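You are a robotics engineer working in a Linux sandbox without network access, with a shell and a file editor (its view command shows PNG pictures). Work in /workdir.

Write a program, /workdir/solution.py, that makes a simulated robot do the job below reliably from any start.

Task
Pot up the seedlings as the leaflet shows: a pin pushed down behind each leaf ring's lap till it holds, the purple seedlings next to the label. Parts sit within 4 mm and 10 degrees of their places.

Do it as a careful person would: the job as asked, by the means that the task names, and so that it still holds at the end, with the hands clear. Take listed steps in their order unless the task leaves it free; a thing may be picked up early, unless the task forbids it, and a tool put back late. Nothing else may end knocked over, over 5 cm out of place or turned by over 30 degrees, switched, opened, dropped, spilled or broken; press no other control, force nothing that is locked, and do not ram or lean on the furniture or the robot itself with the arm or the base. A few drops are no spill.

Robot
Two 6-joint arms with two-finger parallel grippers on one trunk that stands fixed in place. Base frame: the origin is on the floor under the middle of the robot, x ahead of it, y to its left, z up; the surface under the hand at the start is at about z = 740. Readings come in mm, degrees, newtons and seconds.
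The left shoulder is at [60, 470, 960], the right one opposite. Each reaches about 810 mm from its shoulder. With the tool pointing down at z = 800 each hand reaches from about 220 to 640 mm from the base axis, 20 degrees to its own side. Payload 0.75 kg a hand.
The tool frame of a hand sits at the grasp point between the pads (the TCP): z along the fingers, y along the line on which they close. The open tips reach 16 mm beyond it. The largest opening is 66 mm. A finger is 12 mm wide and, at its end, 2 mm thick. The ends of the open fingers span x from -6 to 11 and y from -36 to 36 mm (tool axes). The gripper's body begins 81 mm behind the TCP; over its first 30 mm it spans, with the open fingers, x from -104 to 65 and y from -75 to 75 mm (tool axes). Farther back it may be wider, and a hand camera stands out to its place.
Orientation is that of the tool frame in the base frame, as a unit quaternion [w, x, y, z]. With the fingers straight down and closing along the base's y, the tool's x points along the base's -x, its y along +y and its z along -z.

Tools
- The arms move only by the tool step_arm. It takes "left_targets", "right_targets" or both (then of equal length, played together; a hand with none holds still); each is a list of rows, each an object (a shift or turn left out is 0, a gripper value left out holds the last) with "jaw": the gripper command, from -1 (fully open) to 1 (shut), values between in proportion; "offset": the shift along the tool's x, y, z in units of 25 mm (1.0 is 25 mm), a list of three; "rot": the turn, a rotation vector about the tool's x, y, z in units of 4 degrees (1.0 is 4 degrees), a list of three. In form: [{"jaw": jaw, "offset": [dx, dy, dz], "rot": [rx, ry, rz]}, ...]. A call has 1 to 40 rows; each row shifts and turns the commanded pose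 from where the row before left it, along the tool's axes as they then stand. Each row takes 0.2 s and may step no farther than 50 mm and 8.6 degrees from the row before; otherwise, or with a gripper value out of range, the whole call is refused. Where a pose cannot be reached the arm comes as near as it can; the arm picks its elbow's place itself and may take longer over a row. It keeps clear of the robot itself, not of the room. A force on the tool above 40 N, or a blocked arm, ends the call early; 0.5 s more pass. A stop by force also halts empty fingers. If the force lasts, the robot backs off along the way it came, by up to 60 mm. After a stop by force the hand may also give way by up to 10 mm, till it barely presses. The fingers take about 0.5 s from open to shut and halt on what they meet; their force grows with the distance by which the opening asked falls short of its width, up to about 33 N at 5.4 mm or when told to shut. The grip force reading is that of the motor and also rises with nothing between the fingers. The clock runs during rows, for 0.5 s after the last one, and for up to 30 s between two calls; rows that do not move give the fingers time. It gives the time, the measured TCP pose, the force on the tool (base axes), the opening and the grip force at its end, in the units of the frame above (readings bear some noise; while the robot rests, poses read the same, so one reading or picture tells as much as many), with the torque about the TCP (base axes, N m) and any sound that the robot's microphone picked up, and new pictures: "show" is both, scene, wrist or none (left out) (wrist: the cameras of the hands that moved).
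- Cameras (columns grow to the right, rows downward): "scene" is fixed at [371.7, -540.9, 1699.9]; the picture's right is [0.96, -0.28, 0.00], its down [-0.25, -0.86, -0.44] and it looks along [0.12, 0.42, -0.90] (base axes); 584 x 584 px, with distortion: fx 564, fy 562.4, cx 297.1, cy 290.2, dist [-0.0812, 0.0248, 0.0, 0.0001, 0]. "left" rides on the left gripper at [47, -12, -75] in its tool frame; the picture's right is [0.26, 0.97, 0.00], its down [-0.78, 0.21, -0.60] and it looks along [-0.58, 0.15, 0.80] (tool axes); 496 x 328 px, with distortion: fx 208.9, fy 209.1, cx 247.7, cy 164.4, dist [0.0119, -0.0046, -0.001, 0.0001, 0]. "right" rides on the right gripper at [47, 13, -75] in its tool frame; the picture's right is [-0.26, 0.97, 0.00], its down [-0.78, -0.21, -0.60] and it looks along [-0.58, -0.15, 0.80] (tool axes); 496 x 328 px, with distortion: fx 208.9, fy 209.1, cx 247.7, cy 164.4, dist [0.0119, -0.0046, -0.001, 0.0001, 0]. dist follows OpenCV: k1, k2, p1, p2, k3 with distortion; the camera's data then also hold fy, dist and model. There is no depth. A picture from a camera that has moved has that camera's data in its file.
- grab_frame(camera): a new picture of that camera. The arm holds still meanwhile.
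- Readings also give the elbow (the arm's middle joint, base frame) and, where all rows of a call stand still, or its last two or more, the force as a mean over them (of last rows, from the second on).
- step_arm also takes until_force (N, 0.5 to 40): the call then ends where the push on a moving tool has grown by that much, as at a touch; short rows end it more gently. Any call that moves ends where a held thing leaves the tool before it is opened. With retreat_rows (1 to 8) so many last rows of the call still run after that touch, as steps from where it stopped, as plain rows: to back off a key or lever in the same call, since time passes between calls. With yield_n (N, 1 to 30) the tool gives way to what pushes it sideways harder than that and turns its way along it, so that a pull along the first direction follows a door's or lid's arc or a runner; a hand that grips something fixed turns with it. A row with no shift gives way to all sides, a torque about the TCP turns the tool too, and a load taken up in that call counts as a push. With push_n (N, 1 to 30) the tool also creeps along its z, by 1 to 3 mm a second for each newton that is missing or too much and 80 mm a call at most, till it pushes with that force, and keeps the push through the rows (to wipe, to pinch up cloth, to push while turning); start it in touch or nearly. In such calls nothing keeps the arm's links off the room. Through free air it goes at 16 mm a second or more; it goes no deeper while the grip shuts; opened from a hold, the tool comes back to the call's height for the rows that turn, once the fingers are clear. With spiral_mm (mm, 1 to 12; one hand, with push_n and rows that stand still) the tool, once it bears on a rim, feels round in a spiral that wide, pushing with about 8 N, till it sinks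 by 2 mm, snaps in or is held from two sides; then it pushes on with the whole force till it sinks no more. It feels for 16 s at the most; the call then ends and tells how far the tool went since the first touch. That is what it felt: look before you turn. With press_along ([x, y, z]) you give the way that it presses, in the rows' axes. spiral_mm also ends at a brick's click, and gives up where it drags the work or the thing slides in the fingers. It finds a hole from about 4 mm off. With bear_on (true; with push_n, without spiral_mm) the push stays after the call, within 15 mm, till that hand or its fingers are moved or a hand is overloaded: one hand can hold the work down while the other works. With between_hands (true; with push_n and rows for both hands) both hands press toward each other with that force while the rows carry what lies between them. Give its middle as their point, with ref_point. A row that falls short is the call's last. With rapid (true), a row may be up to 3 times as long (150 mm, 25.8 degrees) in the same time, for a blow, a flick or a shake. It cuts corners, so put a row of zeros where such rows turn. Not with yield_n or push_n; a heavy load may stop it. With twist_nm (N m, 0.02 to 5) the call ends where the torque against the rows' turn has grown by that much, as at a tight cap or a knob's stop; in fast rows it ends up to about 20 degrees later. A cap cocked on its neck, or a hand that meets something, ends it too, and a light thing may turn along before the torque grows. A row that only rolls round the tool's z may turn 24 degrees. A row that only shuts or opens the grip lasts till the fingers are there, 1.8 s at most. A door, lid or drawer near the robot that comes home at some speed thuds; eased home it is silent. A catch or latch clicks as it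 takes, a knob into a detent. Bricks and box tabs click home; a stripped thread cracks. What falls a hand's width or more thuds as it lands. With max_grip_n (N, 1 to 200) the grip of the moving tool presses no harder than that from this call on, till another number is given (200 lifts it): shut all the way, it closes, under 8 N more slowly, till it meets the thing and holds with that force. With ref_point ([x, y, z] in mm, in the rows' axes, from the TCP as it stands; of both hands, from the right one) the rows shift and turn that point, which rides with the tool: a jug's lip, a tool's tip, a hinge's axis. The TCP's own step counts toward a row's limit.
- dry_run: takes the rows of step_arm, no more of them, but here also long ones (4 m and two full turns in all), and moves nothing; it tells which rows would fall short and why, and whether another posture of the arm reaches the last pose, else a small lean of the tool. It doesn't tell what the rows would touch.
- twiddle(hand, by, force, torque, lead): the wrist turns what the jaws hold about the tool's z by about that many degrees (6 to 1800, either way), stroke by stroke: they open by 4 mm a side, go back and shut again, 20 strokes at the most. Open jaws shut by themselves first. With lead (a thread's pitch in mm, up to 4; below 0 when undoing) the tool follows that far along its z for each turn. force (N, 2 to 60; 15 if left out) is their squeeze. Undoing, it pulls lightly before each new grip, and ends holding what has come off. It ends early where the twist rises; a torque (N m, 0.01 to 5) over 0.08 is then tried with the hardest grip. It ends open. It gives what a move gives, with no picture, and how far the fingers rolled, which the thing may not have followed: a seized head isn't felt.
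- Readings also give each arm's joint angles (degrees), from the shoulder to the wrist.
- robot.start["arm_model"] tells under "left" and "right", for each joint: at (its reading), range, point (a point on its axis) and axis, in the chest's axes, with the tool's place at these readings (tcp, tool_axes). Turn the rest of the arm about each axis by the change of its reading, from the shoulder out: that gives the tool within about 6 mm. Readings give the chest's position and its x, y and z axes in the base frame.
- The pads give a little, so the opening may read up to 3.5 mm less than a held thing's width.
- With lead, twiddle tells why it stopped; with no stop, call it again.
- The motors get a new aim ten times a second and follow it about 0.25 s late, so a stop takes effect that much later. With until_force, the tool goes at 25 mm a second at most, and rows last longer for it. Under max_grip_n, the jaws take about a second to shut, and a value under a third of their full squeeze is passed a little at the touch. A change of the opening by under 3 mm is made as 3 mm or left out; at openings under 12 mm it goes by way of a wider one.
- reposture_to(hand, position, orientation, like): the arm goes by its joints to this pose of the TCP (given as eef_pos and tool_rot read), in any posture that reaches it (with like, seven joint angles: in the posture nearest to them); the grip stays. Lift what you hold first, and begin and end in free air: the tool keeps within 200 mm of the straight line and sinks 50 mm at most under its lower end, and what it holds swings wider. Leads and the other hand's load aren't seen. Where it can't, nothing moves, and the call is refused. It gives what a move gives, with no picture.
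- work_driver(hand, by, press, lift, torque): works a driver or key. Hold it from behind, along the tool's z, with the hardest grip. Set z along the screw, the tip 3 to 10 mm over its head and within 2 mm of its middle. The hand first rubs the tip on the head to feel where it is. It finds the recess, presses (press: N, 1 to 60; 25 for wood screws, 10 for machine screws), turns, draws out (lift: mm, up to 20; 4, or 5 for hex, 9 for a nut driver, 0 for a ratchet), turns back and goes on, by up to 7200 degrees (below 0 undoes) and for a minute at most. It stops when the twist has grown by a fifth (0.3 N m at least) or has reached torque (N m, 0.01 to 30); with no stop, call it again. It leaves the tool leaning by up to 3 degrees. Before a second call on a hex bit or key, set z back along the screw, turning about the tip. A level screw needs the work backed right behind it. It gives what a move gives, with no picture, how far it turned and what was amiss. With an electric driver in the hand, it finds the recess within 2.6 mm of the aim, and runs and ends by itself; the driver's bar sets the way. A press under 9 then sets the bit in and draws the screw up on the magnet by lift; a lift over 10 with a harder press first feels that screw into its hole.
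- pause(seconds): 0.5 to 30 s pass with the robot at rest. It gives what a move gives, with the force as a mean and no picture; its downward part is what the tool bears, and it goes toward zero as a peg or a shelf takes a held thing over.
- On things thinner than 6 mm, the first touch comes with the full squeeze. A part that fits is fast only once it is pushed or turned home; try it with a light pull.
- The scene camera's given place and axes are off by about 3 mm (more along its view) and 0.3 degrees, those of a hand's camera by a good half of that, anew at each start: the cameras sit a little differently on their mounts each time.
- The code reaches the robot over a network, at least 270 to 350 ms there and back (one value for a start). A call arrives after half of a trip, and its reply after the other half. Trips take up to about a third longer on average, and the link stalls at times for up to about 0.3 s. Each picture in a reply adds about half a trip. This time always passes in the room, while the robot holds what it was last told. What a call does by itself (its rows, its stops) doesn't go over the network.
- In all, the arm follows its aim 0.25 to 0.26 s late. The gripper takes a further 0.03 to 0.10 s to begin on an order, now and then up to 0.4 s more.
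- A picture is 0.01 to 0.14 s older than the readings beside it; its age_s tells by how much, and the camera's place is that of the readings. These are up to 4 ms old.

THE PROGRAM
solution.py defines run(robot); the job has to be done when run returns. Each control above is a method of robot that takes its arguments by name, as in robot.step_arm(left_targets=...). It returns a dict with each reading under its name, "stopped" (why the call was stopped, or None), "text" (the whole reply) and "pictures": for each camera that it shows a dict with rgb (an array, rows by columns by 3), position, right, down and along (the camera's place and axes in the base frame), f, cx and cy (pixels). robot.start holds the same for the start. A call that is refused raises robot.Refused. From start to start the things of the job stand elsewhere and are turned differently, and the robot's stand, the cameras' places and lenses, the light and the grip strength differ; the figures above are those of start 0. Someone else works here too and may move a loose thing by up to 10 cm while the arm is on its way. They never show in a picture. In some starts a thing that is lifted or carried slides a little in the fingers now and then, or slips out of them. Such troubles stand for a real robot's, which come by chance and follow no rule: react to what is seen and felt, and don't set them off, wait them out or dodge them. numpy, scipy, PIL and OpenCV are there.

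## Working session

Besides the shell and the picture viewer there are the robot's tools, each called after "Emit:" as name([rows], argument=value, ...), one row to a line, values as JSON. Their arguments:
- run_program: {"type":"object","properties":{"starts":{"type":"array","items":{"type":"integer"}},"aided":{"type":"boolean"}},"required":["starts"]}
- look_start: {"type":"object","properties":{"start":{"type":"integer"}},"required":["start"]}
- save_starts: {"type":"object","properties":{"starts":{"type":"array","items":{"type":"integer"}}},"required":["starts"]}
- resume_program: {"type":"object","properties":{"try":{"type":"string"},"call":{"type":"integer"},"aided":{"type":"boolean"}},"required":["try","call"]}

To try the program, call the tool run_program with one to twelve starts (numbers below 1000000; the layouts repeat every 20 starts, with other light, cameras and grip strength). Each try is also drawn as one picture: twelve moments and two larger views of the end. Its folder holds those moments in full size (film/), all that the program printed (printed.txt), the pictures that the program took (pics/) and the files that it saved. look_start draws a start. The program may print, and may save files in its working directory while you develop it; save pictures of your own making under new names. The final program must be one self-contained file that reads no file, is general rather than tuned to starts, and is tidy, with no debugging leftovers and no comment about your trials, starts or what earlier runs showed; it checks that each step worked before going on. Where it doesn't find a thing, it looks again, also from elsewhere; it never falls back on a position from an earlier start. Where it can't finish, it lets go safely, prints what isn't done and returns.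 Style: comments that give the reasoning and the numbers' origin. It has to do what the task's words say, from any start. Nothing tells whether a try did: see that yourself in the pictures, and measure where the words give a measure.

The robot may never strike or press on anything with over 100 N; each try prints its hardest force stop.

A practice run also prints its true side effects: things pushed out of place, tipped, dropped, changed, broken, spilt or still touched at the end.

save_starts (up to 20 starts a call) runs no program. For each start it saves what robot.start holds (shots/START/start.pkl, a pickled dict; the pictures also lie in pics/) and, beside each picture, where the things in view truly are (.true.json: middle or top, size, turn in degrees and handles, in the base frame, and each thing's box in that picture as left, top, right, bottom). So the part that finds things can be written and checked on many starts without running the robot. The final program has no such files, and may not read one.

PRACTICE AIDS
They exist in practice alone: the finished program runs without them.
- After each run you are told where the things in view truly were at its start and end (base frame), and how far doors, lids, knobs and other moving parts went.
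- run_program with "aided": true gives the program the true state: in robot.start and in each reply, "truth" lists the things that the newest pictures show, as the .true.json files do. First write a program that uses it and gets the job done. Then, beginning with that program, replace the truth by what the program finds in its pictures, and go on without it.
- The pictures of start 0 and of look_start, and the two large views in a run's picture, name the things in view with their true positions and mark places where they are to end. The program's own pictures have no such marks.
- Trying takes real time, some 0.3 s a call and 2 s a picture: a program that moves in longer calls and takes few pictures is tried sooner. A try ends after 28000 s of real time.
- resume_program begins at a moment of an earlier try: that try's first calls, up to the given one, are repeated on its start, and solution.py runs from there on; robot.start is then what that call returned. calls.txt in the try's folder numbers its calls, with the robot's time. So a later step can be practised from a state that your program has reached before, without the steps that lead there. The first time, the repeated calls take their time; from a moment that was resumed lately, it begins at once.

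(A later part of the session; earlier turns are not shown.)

```bash
cd /workdir && cat src/s1*.py src/s2*.py
```

```text
"""Pot up six seedlings as the leaflet shows.

The leaflet's steps are: the tray, a leaf ring in each of its six collars, a pin behind each
ring's lap, three purple seedlings in the row at the label's slot, three green ones in the
other row, and the label.

Rings and pins stand on a board to the left of the mat, seedlings and label on one to its
right. The tray is first slid to where the left hand can work upright over all its collars.
The right hand passes the seedlings on by way of the mat, and puts in the label.

The arms' readings are off by more than a pin allows. So both arms are calibrated on the
tray, and every part is measured with the hand's camera three times: before it is gripped,
in the fingers together with its seat, and after it is let go. A step that fails is begun
anew from what is then seen.
"""
import collections
import contextlib
import copy
import itertools
import re

import cv2
import numpy as np
from scipy import ndimage
from scipy.optimize import least_squares

# ---------------------------------------------------------------------------
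# Small geometry helpers. Lengths are in mm and angles in degrees throughout.
# ---------------------------------------------------------------------------
UP = np.array([0.0, 0.0, 1.0])
DOWN = np.diag([-1.0, 1.0, -1.0])  # fingers straight down, camera on the robot's side


class Trouble(Exception):
    """A step did not work out; the text says what was seen or felt."""


class Stuck(Trouble):
    """Trouble that another try would only make worse."""


def turn(vector):
    """Rotation matrix of a rotation vector."""
    return cv2.Rodrigues(np.radians(np.asarray(vector, float)))[0]


def turn_of(matrix):
    """Rotation vector of a rotation matrix."""
    return np.degrees(cv2.Rodrigues(np.ascontiguousarray(matrix))[0].ravel())


def about_z(angle):
    return turn([0, 0, angle])


def about_y(angle):
    return turn([0, angle, 0])


def wrap(angle, period=360.0):
    return (angle + period / 2) % period - period / 2


def unit(v):
    return v / (np.linalg.norm(v, axis=-1, keepdims=True) + 1e-12)


def bearing(v):
    return np.degrees(np.arctan2(v[1], v[0]))


def heading(angle):
    return about_z(angle)[:, 0]


def at(xy, z):
    return np.array([xy[0], xy[1], z], float)


def apart(a, b):
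    """Distance as seen from above."""
    return float(np.hypot(a[0] - b[0], a[1] - b[1]))


def tilt_of(axis):
    return float(np.degrees(np.arccos(np.clip(unit(axis)[2], -1, 1))))


def attitude(yaw, lean=0.0):
    """Tool axes with level jaws, facing `yaw`, the tips leaning that way by `lean`."""
    return about_z(yaw) @ about_y(-lean) @ DOWN


def placed(points, pose):
    """Points of a thing's own frame in the base frame; pose is (x, y, yaw)."""
    return np.asarray(points, float) @ about_z(pose[2]).T + at(pose, 0)


def line(a, b, count):
    """Points on a line, without its ends (corners blur in a picture)."""
    return np.linspace(np.asarray(a, float), np.asarray(b, float), count + 2)[1:-1]


def circle(centre, radius, count=48):
    a = np.linspace(0, 2 * np.pi, count, endpoint=False)
    return np.asarray(centre, float) + radius * np.c_[np.cos(a), np.sin(a), 0 * a]


def arc(centre, radius, middle, half, count):
    a = np.radians(middle + np.linspace(-half, half, count))
    return np.asarray(centre, float) + radius * np.c_[np.cos(a), np.sin(a), 0 * a]


class Body:
    """Where a thing is: the origin and axes of its own frame, in the base frame."""

    def __init__(self, place, axes):
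        self.place, self.axes = np.asarray(place, float), axes

    def put(self, place, axes):
        """The same thing somewhere else."""
        other = copy.copy(self)
        other.place, other.axes = np.asarray(place, float), axes
        return other

    def point(self, points):
        return self.place + np.asarray(points, float) @ self.axes.T

    def local(self, points):
        return (np.asarray(points, float) - self.place) @ self.axes

    def moved(self, values):
        """Shifted by three values and turned about its origin by three more."""
        return self.put(self.place + values[:3], turn([values[3], values[4], 0]) @ about_z(values[5]) @ self.axes)

    def raised(self, by):
        return self.put(self.place + by * UP, self.axes)

    def upright(self, twist=0.0):
        return self.put(self.place, about_z(self.yaw + twist))

    def within(self, frame):
        """The same body in the frame of another one."""
        return self.put(frame.local(self.place), frame.axes.T @ self.axes)

    def carried(self, frame):
        """A body that is given in the frame of another one, in the base frame."""
        return self.put(frame.point(self.place), frame.axes @ self.axes)

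    def hand_pose(self, held):
        """Where the hand is when the thing that it holds as `held` is here."""
        axes = self.axes @ held.axes.T
        return self.place - axes @ held.place, axes

    @property
    def yaw(self):
        return bearing(self.axes[:, 0])

    @property
    def tilt(self):
        return tilt_of(self.axes[:, 2])


# ---------------------------------------------------------------------------
# The arms
# ---------------------------------------------------------------------------
OPEN = 66.0  # largest opening
SHUT = 0.5  # a smaller reading means empty fingers; on a pin it is 1.2
TIP = np.array([4.0, 0.0, 15.0])  # middle of the fingers' ends in the tool frame
TIP_CORNERS = np.array([[-6.0, 0.0, 16.0], [11.0, 0.0, 16.0]])  # as the robot's description gives them

# Friction holds each joint (base, shoulder, elbow, forearm, wrist, roll) anywhere in a band
# about its command, and the arm's weight shifts that band. These are the leads of the command
# that keep a joint going backward and forward, as small test steps show them with the hand
# 500 mm out. They are refined from the readings while the arm works.
LEADS = np.array([[-0.27, -1.90, -1.00, -0.15, -0.17, -0.35], [0.23, -0.29, -0.20, 0.15, 0.07, 0.15]])
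SMALLEST_STEP = np.array([0.04, 0.04, 0.08, 0.04, 0.03, 0.1])  # under 0.5 mm at the tool
STIFFNESS = 2400.0  # of shoulder and elbow, in N mm per degree, as measured against the tray
EASY_REACH = 580.0  # of the wrist from the shoulder, with the elbow still bent by 30 degrees


def eased(rows):
    """Shares of a way for each row, slower at both ends."""
    t = np.linspace(0, 1, int(1.2 * rows) + 2)[1:]
    return t - np.sin(2 * np.pi * t) / (4 * np.pi)


class Arm:
    """One arm: kinematics, moves that make up for the joints' friction, pictures.

    Poses given to and returned by its methods are true ones: the motors' readings
    corrected by `error` (an offset for each joint and a shift), which `calibrate`
    finds from pictures of the tray.
    """

    def __init__(self, robot, side):
        self.robot, self.side = robot, side
        model = robot.start["arm_model"][side]
        points = np.array(model["point"])
        self.shoulder = points[1] + robot.start["chest position"]
        self.upper = np.linalg.norm(points[3] - points[1])
        self.fore = np.linalg.norm(points[5] - points[3])
        self.hand = np.linalg.norm(model["tcp"] - points[5])
        self.error = np.zeros(9)
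        self.leads, self.doubt = LEADS.copy(), np.full(6, 0.1)
        self.opening, self.snapped, self.astray = OPEN, False, True
        self.held = self.source = None  # the part in the hand: in the tool frame, and where it came from
        self.grip = None  # the tool's pose when it took that part
        self.lost_at = None  # where a part may have been left behind
        self.read(robot.start)
        self.command = self.joints.copy()
        picture, (place, axes) = robot.start["pictures"][side], self.forward(self.joints)
        self.mount_axes = axes.T @ camera_axes(picture)
        self.mount = axes.T @ (picture["position"] - place)

    # -- kinematics: a base turn, two links and a wrist whose three axes meet --

    def forward(self, q):
        a, b = np.radians([q[1], q[1] + q[2]])
        out = self.upper * np.sin(a) + self.fore * np.sin(b)
        high = self.upper * np.cos(a) + self.fore * np.cos(b)
        axes = about_z(q[0]) @ about_y(q[1] + q[2]) @ about_z(q[3]) @ about_y(q[4]) @ about_z(q[5])
        return self.shoulder + out * heading(q[0]) + high * UP + self.hand * axes[:, 2], axes

    def inverse(self, place, axes):
        wrist = place - self.hand * axes[:, 2] - self.shoulder
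        cosine = (wrist @ wrist - self.upper ** 2 - self.fore ** 2) / (2 * self.upper * self.fore)
        bend = np.arccos(np.clip(cosine, -1, 1))
        lift = np.arctan2(np.hypot(*wrist[:2]), wrist[2]) - np.arctan2(
            self.fore * np.sin(bend), self.upper + self.fore * np.cos(bend))
        m = (about_z(bearing(wrist)) @ about_y(np.degrees(lift + bend))).T @ axes
        return np.r_[bearing(wrist), np.degrees([
            lift, bend, np.arctan2(m[1, 2], m[0, 2]), np.arccos(np.clip(m[2, 2], -1, 1)),
            np.arctan2(m[2, 1], -m[2, 0])])]

    def slack(self, place, axes):
        """Degrees left before the arm is too stretched, folded or twisted to work well.

        The shoulder ends at 81 degrees from upright and the roll at 175; a straight
        elbow or wrist is singular.
        """
        q = self.joints_for(place, axes)
        return min(77 - q[1], (q[2] - 34) / 2, 150 - q[2], (q[4] - 18) / 2, 118 - q[4],
                   (75 - abs(q[3])) / 2, (165 - abs(q[5])) / 2)

    # -- readings --

    def read(self, reply):
        self.reply = reply
        w, *v = unit(np.array(reply[self.side + "_tool_rot"]))
        axes = turn(unit(np.array(v)) * 2 * np.degrees(np.arctan2(np.linalg.norm(v), w)))
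        self.joints = self.inverse(np.array(reply[self.side + "_eef_pos"]), axes)
        self.width = reply[self.side + "_width"]
        self.snapped |= "snap" in reply["text"]

    def pose_at(self, joints, error=None):
        error = self.error if error is None else error
        place, axes = self.forward(joints + error[:6])
        return place + error[6:], axes

    def joints_for(self, place, axes):
        return self.inverse(place - self.error[6:], axes) - self.error[:6]

    @property
    def place(self):
        return self.pose_at(self.joints)[0]

    @property
    def axes(self):
        return self.pose_at(self.joints)[1]

    @property
    def tool(self):
        return Body(*self.pose_at(self.joints))

    def point(self, in_tool):
        return self.tool.point(in_tool)

    # -- moving --

    def rows_for(self, commands):
        """Rows of step_arm for joint commands, and for each row the number of commands before it."""
        rows, done, (place, axes) = [], [], self.forward(self.command)
        jaw = float(np.clip(1 - 2 * self.opening / OPEN, -1, 1))
        for index, q in enumerate(commands):
            next_place, next_axes = self.forward(q)
            shift, spin = next_place - place, turn_of(axes.T @ next_axes)
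            parts = int(max(np.linalg.norm(shift) / 48, np.linalg.norm(spin) / 8.3)) + 1
            for _ in range(parts):
                rows.append({"jaw": jaw, "offset": (axes.T @ shift / parts / 25).round(6).tolist(),
                             "rot": (spin / parts / 4).round(6).tolist()})
                done.append(index)
                axes = axes @ turn(spin / parts)
            place, axes = next_place, next_axes
        return rows, done

    def send(self, commands, look=False, **options):
        """Play joint commands. Returns the picture at their end, if asked for."""
        while len(commands):
            rows, done = self.rows_for(commands)
            count = len(commands) if len(rows) <= 40 else done[40]
            shown = {"show": "wrist"} if look and count == len(commands) else {}
            targets = [row for row, index in zip(rows, done) if index < count]
            self.read(self.robot.step_arm(**{self.side + "_targets": targets}, **shown, **options))
            self.command, stopped = np.array(commands[count - 1], float), self.reply["stopped"]
            if stopped or "out of reach" in self.reply["text"]:
                # The rest of the rows was dropped, and the arm is now told to stay where it is.
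                self.command = self.joints + np.minimum(self.lead(self.joints, 1), 0)  # it has sagged since
                self.doubt, self.astray = self.doubt + 0.1, True
                if "left the tool" not in (stopped or ""):
                    raise Trouble(f"the {self.side} arm stopped: {stopped or 'out of reach'}")
                # Something soft that gives in the grip may set this stop off, too. So the place is
                # noted, the move goes on, and the next picture tells whether the thing is gone.
                self.lost_at = self.place
                row = re.search(r"row (\d+)", stopped)
                count = min(done[int(row.group(1)) - 1] if row else count, len(commands) - 1)
            commands = commands[count:]
        return View(self) if look else None

    def lead(self, q, way):
        """How far the command must lie ahead of joints that go one way (-1, 1) or are to rest (0)."""
        place, axes = self.forward(q)
        load = apart(place - 0.7 * self.hand * axes[:, 2], self.shoulder) / 500  # on the shoulder
        return (self.leads.mean(0) + way * (self.leads[1] - self.leads[0]) / 2) * [1, load, 1, 1, 1, 1]

    def follow(self, path, look=False, free=True):
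        """Lead the joints along a path, and leave them in the middle of their bands, where they don't creep.

        Unless the hand may bear on something (`free` false), the lag that is left at the
        end teaches where the bands lie.
        """
        commands, start, last, way = [], self.joints, self.joints, np.zeros(6)
        for q in path:
            moves = np.abs(q - last) > SMALLEST_STEP
            way, last = np.where(moves, np.sign(q - last), way), np.where(moves, q, last)
            commands.append(last + self.lead(last, way))
        view = self.send(commands + commands[-1:] * 2 + [last + self.lead(last, 0)], look)
        if free:
            # A Kalman filter on each band's place; a single move ends about 0.15 degrees off by chance.
            self.doubt += 0.001 + 0.0002 * np.abs(last - start).max()
            short = np.clip(last - self.joints, -1, 1)
            gain = self.doubt / (self.doubt + 0.15 ** 2) * ((way != 0) | (np.abs(short) > 0.2))
            self.doubt *= 1 - gain
            usual = LEADS[1] - LEADS[0]
            width = np.clip(self.leads[1] - self.leads[0] + 0.1 * way * np.clip(short, -0.2, 0.2), 0.6 * usual, 2 * usual)
            self.leads = self.leads.mean(0) + gain * short + np.outer([-0.5, 0.5], width)
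        return view

    def reposture(self, place, axes):
        """Go to a pose in free air by the robot's own planner, after which the command is known exactly."""
        q = self.joints_for(place, axes)
        q = q + self.lead(q, 0)
        place, axes = self.forward(q)
        half_turn = np.radians(turn_of(axes)) / 2
        angle = np.linalg.norm(half_turn)
        try:
            self.read(self.robot.reposture_to(
                hand=self.side, position=place.tolist(), orientation=[np.cos(angle), *(np.sin(angle) * unit(half_turn))]))
            self.command, self.leads = q, self.leads - self.leads.mean(0) + LEADS.mean(0)
        except self.robot.Refused:
            pass  # nothing has moved, and `follow` learns the lag in time
        self.doubt, self.astray = self.doubt + 0.02, False

    def straight(self, start, end, step):
        """Joint angles along a straight line between two poses, at about `step` mm a row."""
        spin = turn_of(end[1] @ start[1].T)
        rows = max(np.linalg.norm(end[0] - start[0]) / step, np.linalg.norm(spin) / min(5.0, step / 2))
        return [self.joints_for(start[0] + s * (end[0] - start[0]), turn(s * spin) @ start[1]) for s in eased(rows)]

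    def move(self, place, axes=None, step=15.0, look=False, free=True):
        end = place, self.axes if axes is None else axes
        return self.follow(self.straight((self.place, self.axes), end, step), look, free)

    def within_reach(self, place, axes):
        """The place, drawn toward the shoulder as far as the arm needs it."""
        back = unit(at(self.shoulder - place, 0))
        return next((place + d * back for d in range(0, 300, 4) if self.joints_for(place + d * back, axes)[2] > 20), place)

    def travel(self, place, axes, height, look=False):
        """Up to `height`, across and down again.

        Across it goes joint by joint, which never winds the wrist past its stop and bows
        upward, not downward.
        """
        stops = [(self.place, self.axes)]
        for p, a in stops[0], (place, axes):
            stops.append((self.within_reach(at(p, max(height, p[2])), a), a))
        if self.astray and height:  # after a stop the command is known only roughly
            self.move(*stops[1])
            self.reposture(*stops[1])
            stops[0] = stops[1]
        first, last = (self.joints_for(*stop) for stop in stops[1:])
        rows = max(np.linalg.norm(stops[2][0] - stops[1][0]) / 30, np.abs(last - first).max() / 6)
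        return self.follow(self.straight(*stops[:2], 20) + [first + s * (last - first) for s in eased(rows)]
                           + self.straight(stops[2], (place, axes), 15), look)

    def lean_for(self, points, facing):
        """The least lean with which the tool reaches points near the table, facing that way."""
        offset = (np.asarray(points) - self.shoulder)[..., :2]
        along = offset @ heading(facing)[:2]
        room = along ** 2 - (offset ** 2).sum(-1) + EASY_REACH ** 2
        needed = np.where(room > 0, along - np.sqrt(np.abs(room)), np.inf)
        return np.degrees(np.arcsin(np.clip(needed / self.hand, 0, 1)))

    def facing(self, point):
        return bearing(point - self.shoulder)

    def jacobian(self, in_tool):
        """Shift of a point of the tool per degree of each joint."""
        def where(q):
            place, axes = self.pose_at(q)
            return place + axes @ in_tool
        return np.array([(where(self.joints + d) - where(self.joints)) / 0.01 for d in np.eye(6) * 0.01]).T

    def nudge(self, shift, in_tool, look=False, free=True):
        """Shift a point of the tool by a millimetre or two.

        The big joints stick and slip in steps of 1 to 2 mm, the wrist's in steps of a
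        third of that. So the wrist does all sideways work and the shoulder the height.
        """
        used, rows = ([1, 3, 4], 3) if shift[2] else ([3, 4], 2)
        change = np.zeros(6)
        change[used] = np.linalg.solve(self.jacobian(in_tool)[:rows, used], shift[:rows])
        return self.follow([self.joints + change], look, free)

    def trim(self, in_tool, target, within=0.7, height=2.0, tries=6):
        """Take out what friction has left of a move, going by the readings."""
        for _ in range(tries):
            miss = target - self.point(in_tool)
            miss[2] *= abs(miss[2]) > height
            if np.linalg.norm(miss) < within or self.astray:
                break
            if np.linalg.norm(miss) < 6:
                self.nudge(miss, in_tool)
            else:
                self.move(self.place + miss, step=3.0)

    def bring(self, in_tool, target, axes, within=0.7, step=10.0):
        """Bring a point of the tool to a target."""
        self.move(target - axes @ in_tool, axes, step)
        self.trim(in_tool, target, within)

    def ease(self, in_tool, mouth, depth):
        """Let a point of the tool sink into a hole in the smallest steps that friction allows, lined up before each.

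        1.2 N are a step of 2 or 3 mm in free air. It ends early where 3 N more don't move the
        point, or half of that at the hole's mouth, where it may stand on an edge.
        """
        target, load, enough = mouth - depth * UP, 1.2, 1.2
        for _ in range(25):
            above = self.point(in_tool)[2] - mouth[2]
            if above < -depth or load > enough + (1.5 if -2 < above < 3.5 else 3):
                break
            arc = self.jacobian(in_tool)[:, 1]  # the shoulder's arc leads inward, so each step starts farther out
            aim = target + 1.3 * arc / arc[2]
            self.trim(in_tool, aim, 0.7, np.inf, 3)
            height = self.point(in_tool)[2]
            self.bear(in_tool, aim, load)
            load, enough = (load, load) if self.point(in_tool)[2] < height - 0.8 else (load + 0.65, enough)

    def press(self, in_tool, target, most):
        """Push a point of the tool down to a target, or until a snap is heard or it bears `most` newtons.

        Sending the tool deeper would not do: under load the shoulder lags behind and the wrist
        doesn't, which swings the tips out by half the lag. So the load is put on shoulder and
        elbow in small steps, and the wrist keeps the point over the target.
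        """
        load, self.snapped = 0.0, False
        for _ in range(50):
            if self.snapped or load > most or self.point(in_tool)[2] < target[2]:
                break
            arc = self.jacobian(in_tool)[:, 1]
            self.bear(in_tool, target + arc / arc[2], 1.5 + 1.2 * load)
            load = max((self.command - self.joints - self.lead(self.joints, 1))[1] / self.give(in_tool)[1], 0)
        for rest in np.arange(load - 6, 0, -6):
            self.bear(in_tool, target, rest)

    def give(self, in_tool):
        """Degrees by which shoulder and elbow yield to each newton from below."""
        return -np.degrees(self.jacobian(in_tool)[2]) * [0, 1, 1, 0, 0, 0] / STIFFNESS

    def bear(self, in_tool, target, load):
        """Hold a point of the tool over a target, and bear down on it with a load."""
        miss, change = (target - self.point(in_tool))[:2], np.zeros(6)
        if np.linalg.norm(miss) > 0.7:
            change[3:5] = np.linalg.solve(self.jacobian(in_tool)[:2, 3:5], miss)
        way = np.r_[0, 1, 0, np.clip(change[3:5] / 0.1, -1, 1), 0]
        command = self.joints + change + self.lead(self.joints, way) + load * self.give(in_tool)
        self.send([(self.command + command) / 2, command])

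    def jaws(self, opening, force=200, rows=4):
        self.opening = opening
        self.send([self.command] * rows, max_grip_n=force)

    def look(self):
        return self.send([self.command], look=True)
```

```bash
cd /workdir && cat src/s5*.py && cat dev/dbg.py && cat dev/mk.sh && cat dev/e20.py && cat dev/e30.py
```

```text
# ---------------------------------------------------------------------------
# The parts. Each kind knows its shape, how it looks and how it is to be held:
#   HEIGHT   of its frame's origin above its foot
#   IN_HAND  where that origin, or else the point PIVOT, is to lie in the tool frame
#   FACINGS  directions in its own frame that the hand may face, the best first
#   OPENING  of the fingers that come down on it; GRIP: the opening and force that hold it
#   CARRY    height of the TCP at which it clears all that can be in its way
#   LOOK     how far above the grip the hand takes a last picture; HOVERS: the same above its seat
#   PERIOD   the turn after which it is the same again
# ---------------------------------------------------------------------------

class Part(Body):
    colour, sure, MOST_LEAN, PIVOT = None, True, 30, np.zeros(3)

    @property
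    def foot(self):
        return self.point([0, 0, -self.HEIGHT])

    def hide(self, view):
        for hull in self.hulls():
            view.hide(hull, 3)

    def is_like(self, other):
        return (self.NAME, self.colour) == (other.NAME, other.colour)

    def off(self, other):
        """How far it is from another pose: in mm, and in degrees of turn and of tilt."""
        return (np.linalg.norm(self.place - other.place), abs(wrap(self.yaw - other.yaw, self.PERIOD)),
                abs(self.tilt - other.tilt))

    def locate(self, view, gripped=False):
        """The part as a picture shows it near this pose, or None. It may have slid or tipped."""
        part = self.fit_held(view) if gripped else self.fit(view)
        if part:
            return part
        # Starts 8 mm and 15 degrees apart are close enough for the fit to catch.
        starts = itertools.product((0, -8, 8), (0,) if gripped else (0, -8, 8), (0, -8, 8), (0, -15, 15))
        found = (self.put(self.place + view.tool.axes @ shift, turn(tip * view.tool.axes[:, 1]) @ self.axes)
                 .fit(view, gripped=gripped, loose=True) for *shift, tip in starts)
        found = (part for part in found if part and (not gripped or part.lies_in(view.tool)))
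        return max(found, key=lambda part: part.match.hit.sum(), default=None)

    def lies_in(self, hand):
        """Whether it is where the pads can hold it: between them, along them, and short of their ends."""
        held = self.within(hand)
        return abs(held.place[1] - self.IN_HAND[1]) < 4 and abs(held.axes[1, 2]) < 0.15 and held.place[2] < TIP[2]

    def squashed(self, points, view, share):
        """Points of the part in the base frame, when the fingers squash it by that share of its width."""
        across = view.tool.axes[:, 1]
        return self.point(points) - share * np.outer(points @ self.axes.T @ across, across)

    @classmethod
    def distinct(cls, found):
        """Drop what was found twice or not at all."""
        parts = []
        for part in filter(None, found):
            if all(apart(part.place, other.place) > 20 for other in parts):
                parts.append(part)
        return parts


class Ring(Part):
    """Its frame lies in the middle of its rim, the lap toward -y."""

    NAME, HEIGHT, RADIUS, PERIOD = "ring", 34.0, 19.0, 360
    # It is pinched by its wall, so that it stays round. Deeper than these 7 mm, the wider pads would flatten it.
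    IN_HAND = np.array([3.3, -17.8, 9.0])
    FACINGS = (100, 110, 90, 75, 125, 60)  # the fingers beside the lap, which the camera then sees
    OPENING, GRIP, CARRY = 16.0, (0.0, 10), 851.0
    LOOK, HOVERS = 45.0, (38.0, 16.0)
    POCKET = np.array([0.0, -21.0, 0.0])  # middle of the gap behind the lap, 2 mm from its edges
    WALL = 18.25  # radius of the leaf itself
    RIM = circle((0, 0, 0), WALL, 60)  # its pale cut edge
    LAP = np.array([(18.7 + 5.25 * np.cos(np.radians(90 * a / 24)) ** 2) * heading(a - 90)
                    for a in np.linspace(-17, 17, 13)])

    def hulls(self):
        return [self.point(np.r_[circle((0, 0, 0), 20, 16), circle((0, 0, -self.HEIGHT), 20, 16), self.LAP])]

    def foot_edges(self, eye, lap_known):
        """The stretches of its foot that show from a place: through its opening, and outside, away from the lap."""
        eye, bearings = self.local(eye), np.arange(-100, 260, 6)
        outward = np.array([heading(b) for b in bearings])
        points = self.WALL * outward - self.HEIGHT * UP
        inside = np.linalg.norm(points + (eye - points) * self.HEIGHT / (self.HEIGHT + eye[2]), axis=1) < self.WALL - 2
        outside = (outward @ eye > 25) & (np.abs(wrap(bearings + 100)) > 42) & lap_known
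        for shown, kind in (inside, "rise"), (outside, "fall"):
            stretches, count = ndimage.label(shown)
            yield from ((points[stretches == n], kind) for n in range(1, count + 1) if (stretches == n).sum() > 3)

    def fit(self, view, spread=(8, 8, 3, 1, 1), reaches=(8, 5, 3), lap_known=False, gripped=False, loose=False):
        """The ring as the picture shows it, or None. If its lap isn't seen, `sure` is false and the yaw is kept."""
        if loose:
            spread, reaches = (8, 8, 8, 12, 12), (10, 6, 4, 3, 2)

        def shaped(points, values):
            return self.moved(values).squashed(points, view, values[6] / (2 * self.RADIUS))

        def rim(values):
            return [Curve(shaped(self.RIM, values), view.light, "line", 5)]

        def lap(values):
            return [Curve(shaped(self.LAP, values), view.light, "line", 4)]

        # The last value says by how much the fingers squash the ring.
        doubt = 1.0 if gripped else 0.01
        fit = Fit(view, rim, np.zeros(7), [*spread, 0.01, doubt], reaches)
        # An empty collar has a pale rim, too, but no green wall. Seen from above, only the wall's lower part shows.
        wall = shaped(np.r_[self.RIM - 5 * UP, self.RIM - 20 * UP], fit.values)
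        if fit.share < 0.7 or fit.seen.sum() < 18 or view.read(view.leaf(), wall) @ view.sees(wall) < 6:
            return None
        yaws = np.arange(-24, 25, 2) if lap_known else np.arange(-180, 180, 3)
        start = max((np.r_[fit.values[:5], yaw, fit.values[6]] for yaw in yaws), key=lambda v: strength(view, lap(v), 4))
        both = Fit(view, lambda v: rim(v) + lap(v), np.r_[np.zeros(5), start[5], 0], [*spread, 10, doubt], (2, 1.5), start)
        share, seen = both.share_of(1)
        sure = seen >= 8 and share > (0.6 if abs(start[5]) < 20 else 0.75)  # less will do where it is expected
        fit = both if sure else fit
        # The rim alone hardly tells the tilt, and it is the foot that has to enter the collar.
        edges, leafy = list(self.moved(fit.values).foot_edges(view.eye, sure)), view.greenness + view.warmth / 2
        whole = Fit(view, lambda v: rim(v) + [Curve(shaped(points, v), leafy, kind, 3) for points, kind in edges],
                    fit.values, [*spread[:3], 6, 6, 0.01, doubt], (9, 6, 3, 2, 2))
        share, seen = whole.share_of(1, 1 + len(edges))
        fit = whole if share > 0.6 and seen >= 10 and whole.share > 0.7 else fit
        ring = self.moved(fit.values)
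        ring.sure, ring.match = sure, fit
        return ring

    def fit_held(self, view):
        return self.fit(view, (3, 3, 2, 1.5, 1.5), lap_known=True, gripped=True)

    @classmethod
    def search(cls, view, centre, half, level=BOARD):
        """Upright rings round a place: a pale circle of the right size with darker green in it."""
        ridge = view.light - cv2.GaussianBlur(view.light, (0, 0), 1.6)
        ridge, seen, grid = view.plan(np.clip(ridge, 0, 8), centre, level + cls.HEIGHT, half, 1.0)
        leaf = view.plan(view.leaf(), centre, level + cls.HEIGHT, half, 1.0)[0]
        radius = np.hypot(*np.meshgrid(*[np.arange(-22, 23)] * 2))
        score = local_mean(ridge, seen, np.abs(radius - cls.WALL) < 1.3, 0.6) * local_mean(leaf, seen, radius < 21, 0.5)
        return cls.distinct(cls(grid[index], np.eye(3)).fit(view, (3, 3, 3, 1, 1), (4, 3, 2))
                            for index in peaks(score, 9, 25) if score[index] > 0.25)


class FallenRing(Ring):
    """A ring that has fallen over. Its cut edge is then in the shade, so it is told by its green outline."""

    MIDDLE = -Ring.HEIGHT / 2 * UP
    # Its corners; the lap stands out over the upper two thirds of its height.
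    SHAPE = np.r_[circle((0, 0, 0), Ring.RADIUS), circle(2 * MIDDLE, Ring.RADIUS), Ring.LAP, Ring.LAP - 23 * UP]
    # It is gripped from outside, the tips 7 mm past its middle: they then clear a tray that it lies against.
    IN_HAND, OPENING = np.array([3.5, 0.0, 9.0]), 54.0

    @classmethod
    def patches(cls, view):
        """The leaf-green patches of a ring's size, 1300 square mm or more: the place and the pixels of each."""
        leaf = ndimage.binary_opening(view.leaf() * view.free)
        labels, count = ndimage.label(ndimage.binary_dilation(leaf, iterations=2))
        for label in range(1, count + 1):
            pixels = np.argwhere(leaf & (labels == label))[:, ::-1]
            points = view.on_level(pixels, BOARD + cls.RADIUS)
            if 1100 < cv2.contourArea(cv2.convexHull(np.float32(points[:, :2]))) < 4500:
                yield points.mean(0), pixels

    @classmethod
    def from_outlines(cls, views, near):
        """The ring whose outline fits the patches near a place in pictures from all sides, or None."""
        ways, outlines = circle((0, 0, 0), 1, 32)[:, :2].T, []
        for view in views:
            for pixels in (pixels for place, pixels in cls.patches(view) if apart(place, near) < 30):
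                outermost = pixels[(pixels @ ways).argmax(0)]
                outlines.append((view, (pixels @ ways).max(0), sample(ndimage.minimum_filter(view.free, 5), outermost)))

        def ring(values):
            axes = about_z(values[3]) @ about_y(values[4]) @ about_z(values[5])
            return cls(near + values[:3] - axes @ cls.MIDDLE, axes)

        def misses(values):
            points = ring(values).point(cls.SHAPE)
            return np.concatenate([((view.project(points) @ ways).max(0) - reach + values[6]) * unhidden
                                   for view, reach, unhidden in outlines])

        if len(outlines) < 3:
            return None
        # Only the lap tells the rim from the foot, so the fit is begun with the lap on every side.
        best = min((least_squares(misses, [0, 0, 0, yaw, 90, roll, 0], loss="soft_l1", x_scale=[1, 1, 1, 3, 3, 10, 1], max_nfev=20)
                    for yaw in range(0, 360, 60) for roll in range(0, 360, 60)), key=lambda fit: fit.cost)
        return ring(best.x) if np.abs(best.fun).mean() < 1.5 else None

    def holds(self):
        """The ways to grip it from its rim's side, in the hand's frame. The more the hand leans, the farther it can turn it."""
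        for lean, twist in itertools.product(range(25, -1, -5), (0, -15, 15)):
            axes = attitude(bearing(-self.axes[:, 2]) + twist, lean).T @ self.axes
            yield self.put(self.IN_HAND - axes @ self.MIDDLE, axes)


np.set_printoptions(precision=2,suppress=True,linewidth=200)
_dbg=open('dbg.txt','w')
def log(*a): print(*a,file=_dbg,flush=True)
def things(r,key): return [t for t in r['truth'] if key in t['name']]
def say(a,tag=''):
    log(tag,'t=%.1f'%a.reply['time'],a.side[0],a.place,'F',a.force,'w',a.width,'g',a.reply[a.side+'_grip_force'],'cmd-q',a.command-a.joints,a.reply['stopped'])
import pickle
LOG=[]
_vi=View.__init__
def _view_init(self,arm):
    _vi(self,arm);self.n=len(LOG)
    import inspect
    tag='/'.join(f.function for f in inspect.stack()[2:8] if f.function not in('send','follow','travel','move','look','run','<listcomp>','<module>','wrapper'))
    LOG.append(dict(side=arm.side,tag=tag,reply=arm.reply,error=arm.error.copy(),mount=arm.mount.copy()));log('  view',self.n,tag,'t=%.0f'%arm.reply['time'])
View.__init__=_view_init
def trace(cls,name,show=lambda self,a,r:r):
    f=getattr(cls,name)
    def wrapper(self,*a,**k):
        try: r=f(self,*a,**k)
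        except Trouble as e: log(name,'TROUBLE',e);raise
        log(name,show(self,a,r));return r
    setattr(cls,name,wrapper)
_rd=Arm.read
def _read(self,reply):
    _rd(self,reply);self.force=np.array(reply[self.side+'_force'],float)
    if reply.get('stopped'): log(' STOP',self.side,reply['stopped'][:90],self.place,self.width,reply[self.side+'_grip_force'])
    for w in ('click','thud','crack','snap'):
        if w in reply.get('text',''):
            i=reply['text'].index(w);log(' SOUND',reply['text'][max(0,i-60):i+60].replace('\n',' '))
Arm.read=_read
def _pack(o):
    if isinstance(o,(Job,Arm,Mat,Body)): return ('OBJ',type(o).__name__,{k:_pack(v) for k,v in vars(o).items() if k not in('robot','match','reply','view')})
    if isinstance(o,dict): return {k:_pack(v) for k,v in o.items()}
    if isinstance(o,list): return [_pack(v) for v in o]
    return o
def _unpack(o):
    if isinstance(o,tuple) and len(o)==3 and isinstance(o[0],str) and o[0]=='OBJ':
        x=object.__new__(globals()[o[1]]);vars(x).update({k:_unpack(v) for k,v in o[2].items()});return x
    if isinstance(o,dict): return {k:_unpack(v) for k,v in o.items()}
    if isinstance(o,list): return [_unpack(v) for v in o]
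    return o
def checkpoint(j,name,robot):
    t=max(j.left.reply['time'],j.right.reply['time'])
    pickle.dump((_pack(j),t,vars(robot).get('first',robot.start)),open(name+'.state','wb'));log('CHECKPOINT',name,'t=%.1f'%t)
def restore(robot):
    import glob
    best=None
    for f in sorted(glob.glob('/workdir/runs/*/*.state')):
        s=pickle.load(open(f,'rb'))
        if np.abs(s[0][2]['left'][2]['joints']-Arm.__dict__['inverse'](_unpack(s[0][2]['left']),*_pose(robot.start,'left'))).max()<0.6 and abs(s[1]-robot.start['time'])<8 and (best is None or abs(s[1]-robot.start['time'])<=abs(best[1]-robot.start['time'])): best=s;log('state',f)
    j=_unpack(best[0]);robot.first=best[2];j.failures=collections.Counter()
    for k,v in vars(Job(type('R',(),{'start':best[2]}))).items(): vars(j).setdefault(k,v)
    for a in j.left,j.right:
        for k,v in vars(Arm(type('R',(),{'start':best[2]}),a.side)).items(): vars(a).setdefault(k,v)
        a.robot=robot;a.read(robot.start)
    return j
def _pose(reply,side):
    w,*v=unit(np.array(reply[side+'_tool_rot']));return np.array(reply[side+'_eef_pos']),turn(unit(np.array(v))*2*np.degrees(np.arctan2(np.linalg.norm(v),w)))
def dump(robot): pickle.dump(dict(start=vars(robot).get('first',robot.start),log=LOG),open('log.pkl','wb'))
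def B(b): return None if b is None else (b.place.round(1),round(float(b.yaw),1),round(b.tilt,1))
def tru(arm,key,near):
    T=[t for t in arm.reply.get('truth',[]) if key in t['name']]
    if not T: return None
    t=min(T,key=lambda t:apart(t['centre'],near));return (t['centre'],t['yaw'],t['tilt']) if apart(t['centre'],near)<45 else None
_fo=Arm.follow
_mv=open('moves.txt','w')
def _follow(self,path,*a,**k):
    q0=self.joints.copy();r=_fo(self,path,*a,**k)
    print('t=%.0f'%self.reply['time'],self.side[0],'want',path[-1]-q0,'short',path[-1]-self.joints,'mid',self.leads.mean(0),file=_mv,flush=True);return r
Arm.follow=_follow
def logtrims():
    _tr=Arm.trim
    def _trim(self,in_tool,target,*a,**k):
        m0=target-self.point(in_tool);t0=self.reply['time'];_tr(self,in_tool,target,*a,**k);log(' trim',m0,'->',target-self.point(in_tool),'%.1fs'%(self.reply['time']-t0))
    Arm.trim=_trim
#!/bin/sh
cd /workdir; cat src/s*.py > solution.py; [ -n "$1" ] && cat dev/dbg.py dev/$1.py >> solution.py; python3 -m py_compile solution.py && echo built
UNTIL=None
KEY={'ring':'ring','pin':'pin','seedling':'seedl','label':'label'}
def _sh(self,a,r):
    arm=a[0];r=arm.source;return (arm.held.NAME,'at',B(r),'true',tru(arm,KEY[r.NAME],r.place),'lean %.0f'%tilt_of(-arm.axes[:,2]),'w',arm.width)
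trace(Job,'take',_sh)
trace(Job,'carry',lambda s,a,r:(a[0].held.place.round(1),turn_of(a[0].held.axes.T@a[0].axes.T@a[1].axes).round(1),'sh %.2f'%a[0].held.match.share if hasattr(a[0].held,'match') else '','w',a[0].width))
trace(Job,'track_tray',lambda s,a,r:(None if r is None else round(r,1),s.tray.round(1)))
trace(Job,'check',lambda s,a,r:(a[1].NAME,a[2],B(s.seated[a[1].NAME,a[2]]),'true',tru(a[0],KEY[a[1].NAME],s.on_tray(a[1]).place),'tray',[(t['centre'],t['yaw']) for t in things(a[0].reply,'tray')]))
trace(Job,'relay_place',lambda s,a,r:B(r))
trace(Job,'find',lambda s,a,r:(r.NAME,r.colour,B(r),len(s.loose)))
trace(Arm,"press",lambda s,a,r:(s.snapped,(s.point(a[0])-a[1]).round(1)))
trace(Arm,"ease",lambda s,a,r:(s.point(a[0])-a[1]).round(1))
trace(Job,'see_board')
_fs=fit_slot
def fit_slot(v,t):
    r=_fs(v,t);log('slot',t,None if r is None else r-t);return r
trace(Job,'see_ring',lambda s,a,r:r and (B(r),r.sure,'tip in ring',r.local(a[0].arm.point(a[0].arm.held.foot)).round(1)))
_be=Arm.bear
def _bear(self,in_tool,target,load):
    _be(self,in_tool,target,load);log('  bear z %.1f load %.1f'%(self.point(in_tool)[2],load),(self.point(in_tool)-target).round(1),'lag %.1f'%((self.command-self.joints-self.lead(self.joints,1))[1]/self.give(in_tool)[1]),'F',self.force[2],'w',self.width)
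Arm.bear=_bear
logtrims()
for _n in ('tray',*KEY):
    def _mk(name,f):
        def wrapper(self,k):
            log('##',name,k,'t=%.0f'%max(self.left.reply['time'],self.right.reply['time']))
            try: f(self,k)
            except Trouble as e: log('FAILED',name,k,e);raise
            if not any(n==name for n,_ in self.undone()):
                checkpoint(self,name,self.left.robot)
                if name==UNTIL: raise Done()
        return wrapper
    setattr(Job,'seat_'+_n,_mk(_n,getattr(Job,'seat_'+_n)))
class Done(Exception): pass
_run=run
def run(robot):
    try:
        if robot.start['time']<1: return _run(robot)
        j=restore(robot);j.goal=j.goal if j.goal is not None else j.tray.copy()
        j.work()
        for a in j.left,j.right: j.leave(a)
    except Done: pass
    except Trouble as e: log('TROUBLE',e)
    finally: dump(robot)
_lo=Ring.locate
def _loc(self,view,gripped=False):
    r=_lo(self,view,gripped)
    if gripped and self.foot[2]<COLLAR: log('INCOLLAR',r and (round(r.tilt,1),(view.tool.axes.T@r.axes[:,2]).round(2),(view.tool.axes.T@(r.foot-self.foot)).round(1)),tru(view.arm,'ring',self.place))
    return r
Ring.locate=_loc
_shw=Pin.shows
def _shows(self,view,a,b):
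    tops=view.plan(view.light,self.place,self.place[2],2,0.5)[2].reshape(-1,3)
    log('SHOWS',a,'%.0f'%self.streak(view,[view.orange()],tops,np.linspace(a,b,6)).mean(0).max(),view.n);return _shw(self,view,a,b)
Pin.shows=_shows
def run(robot):
    pickle.dump(robot.step_arm(left_targets=[{}],show='wrist'),open('v.pkl','wb'))
```

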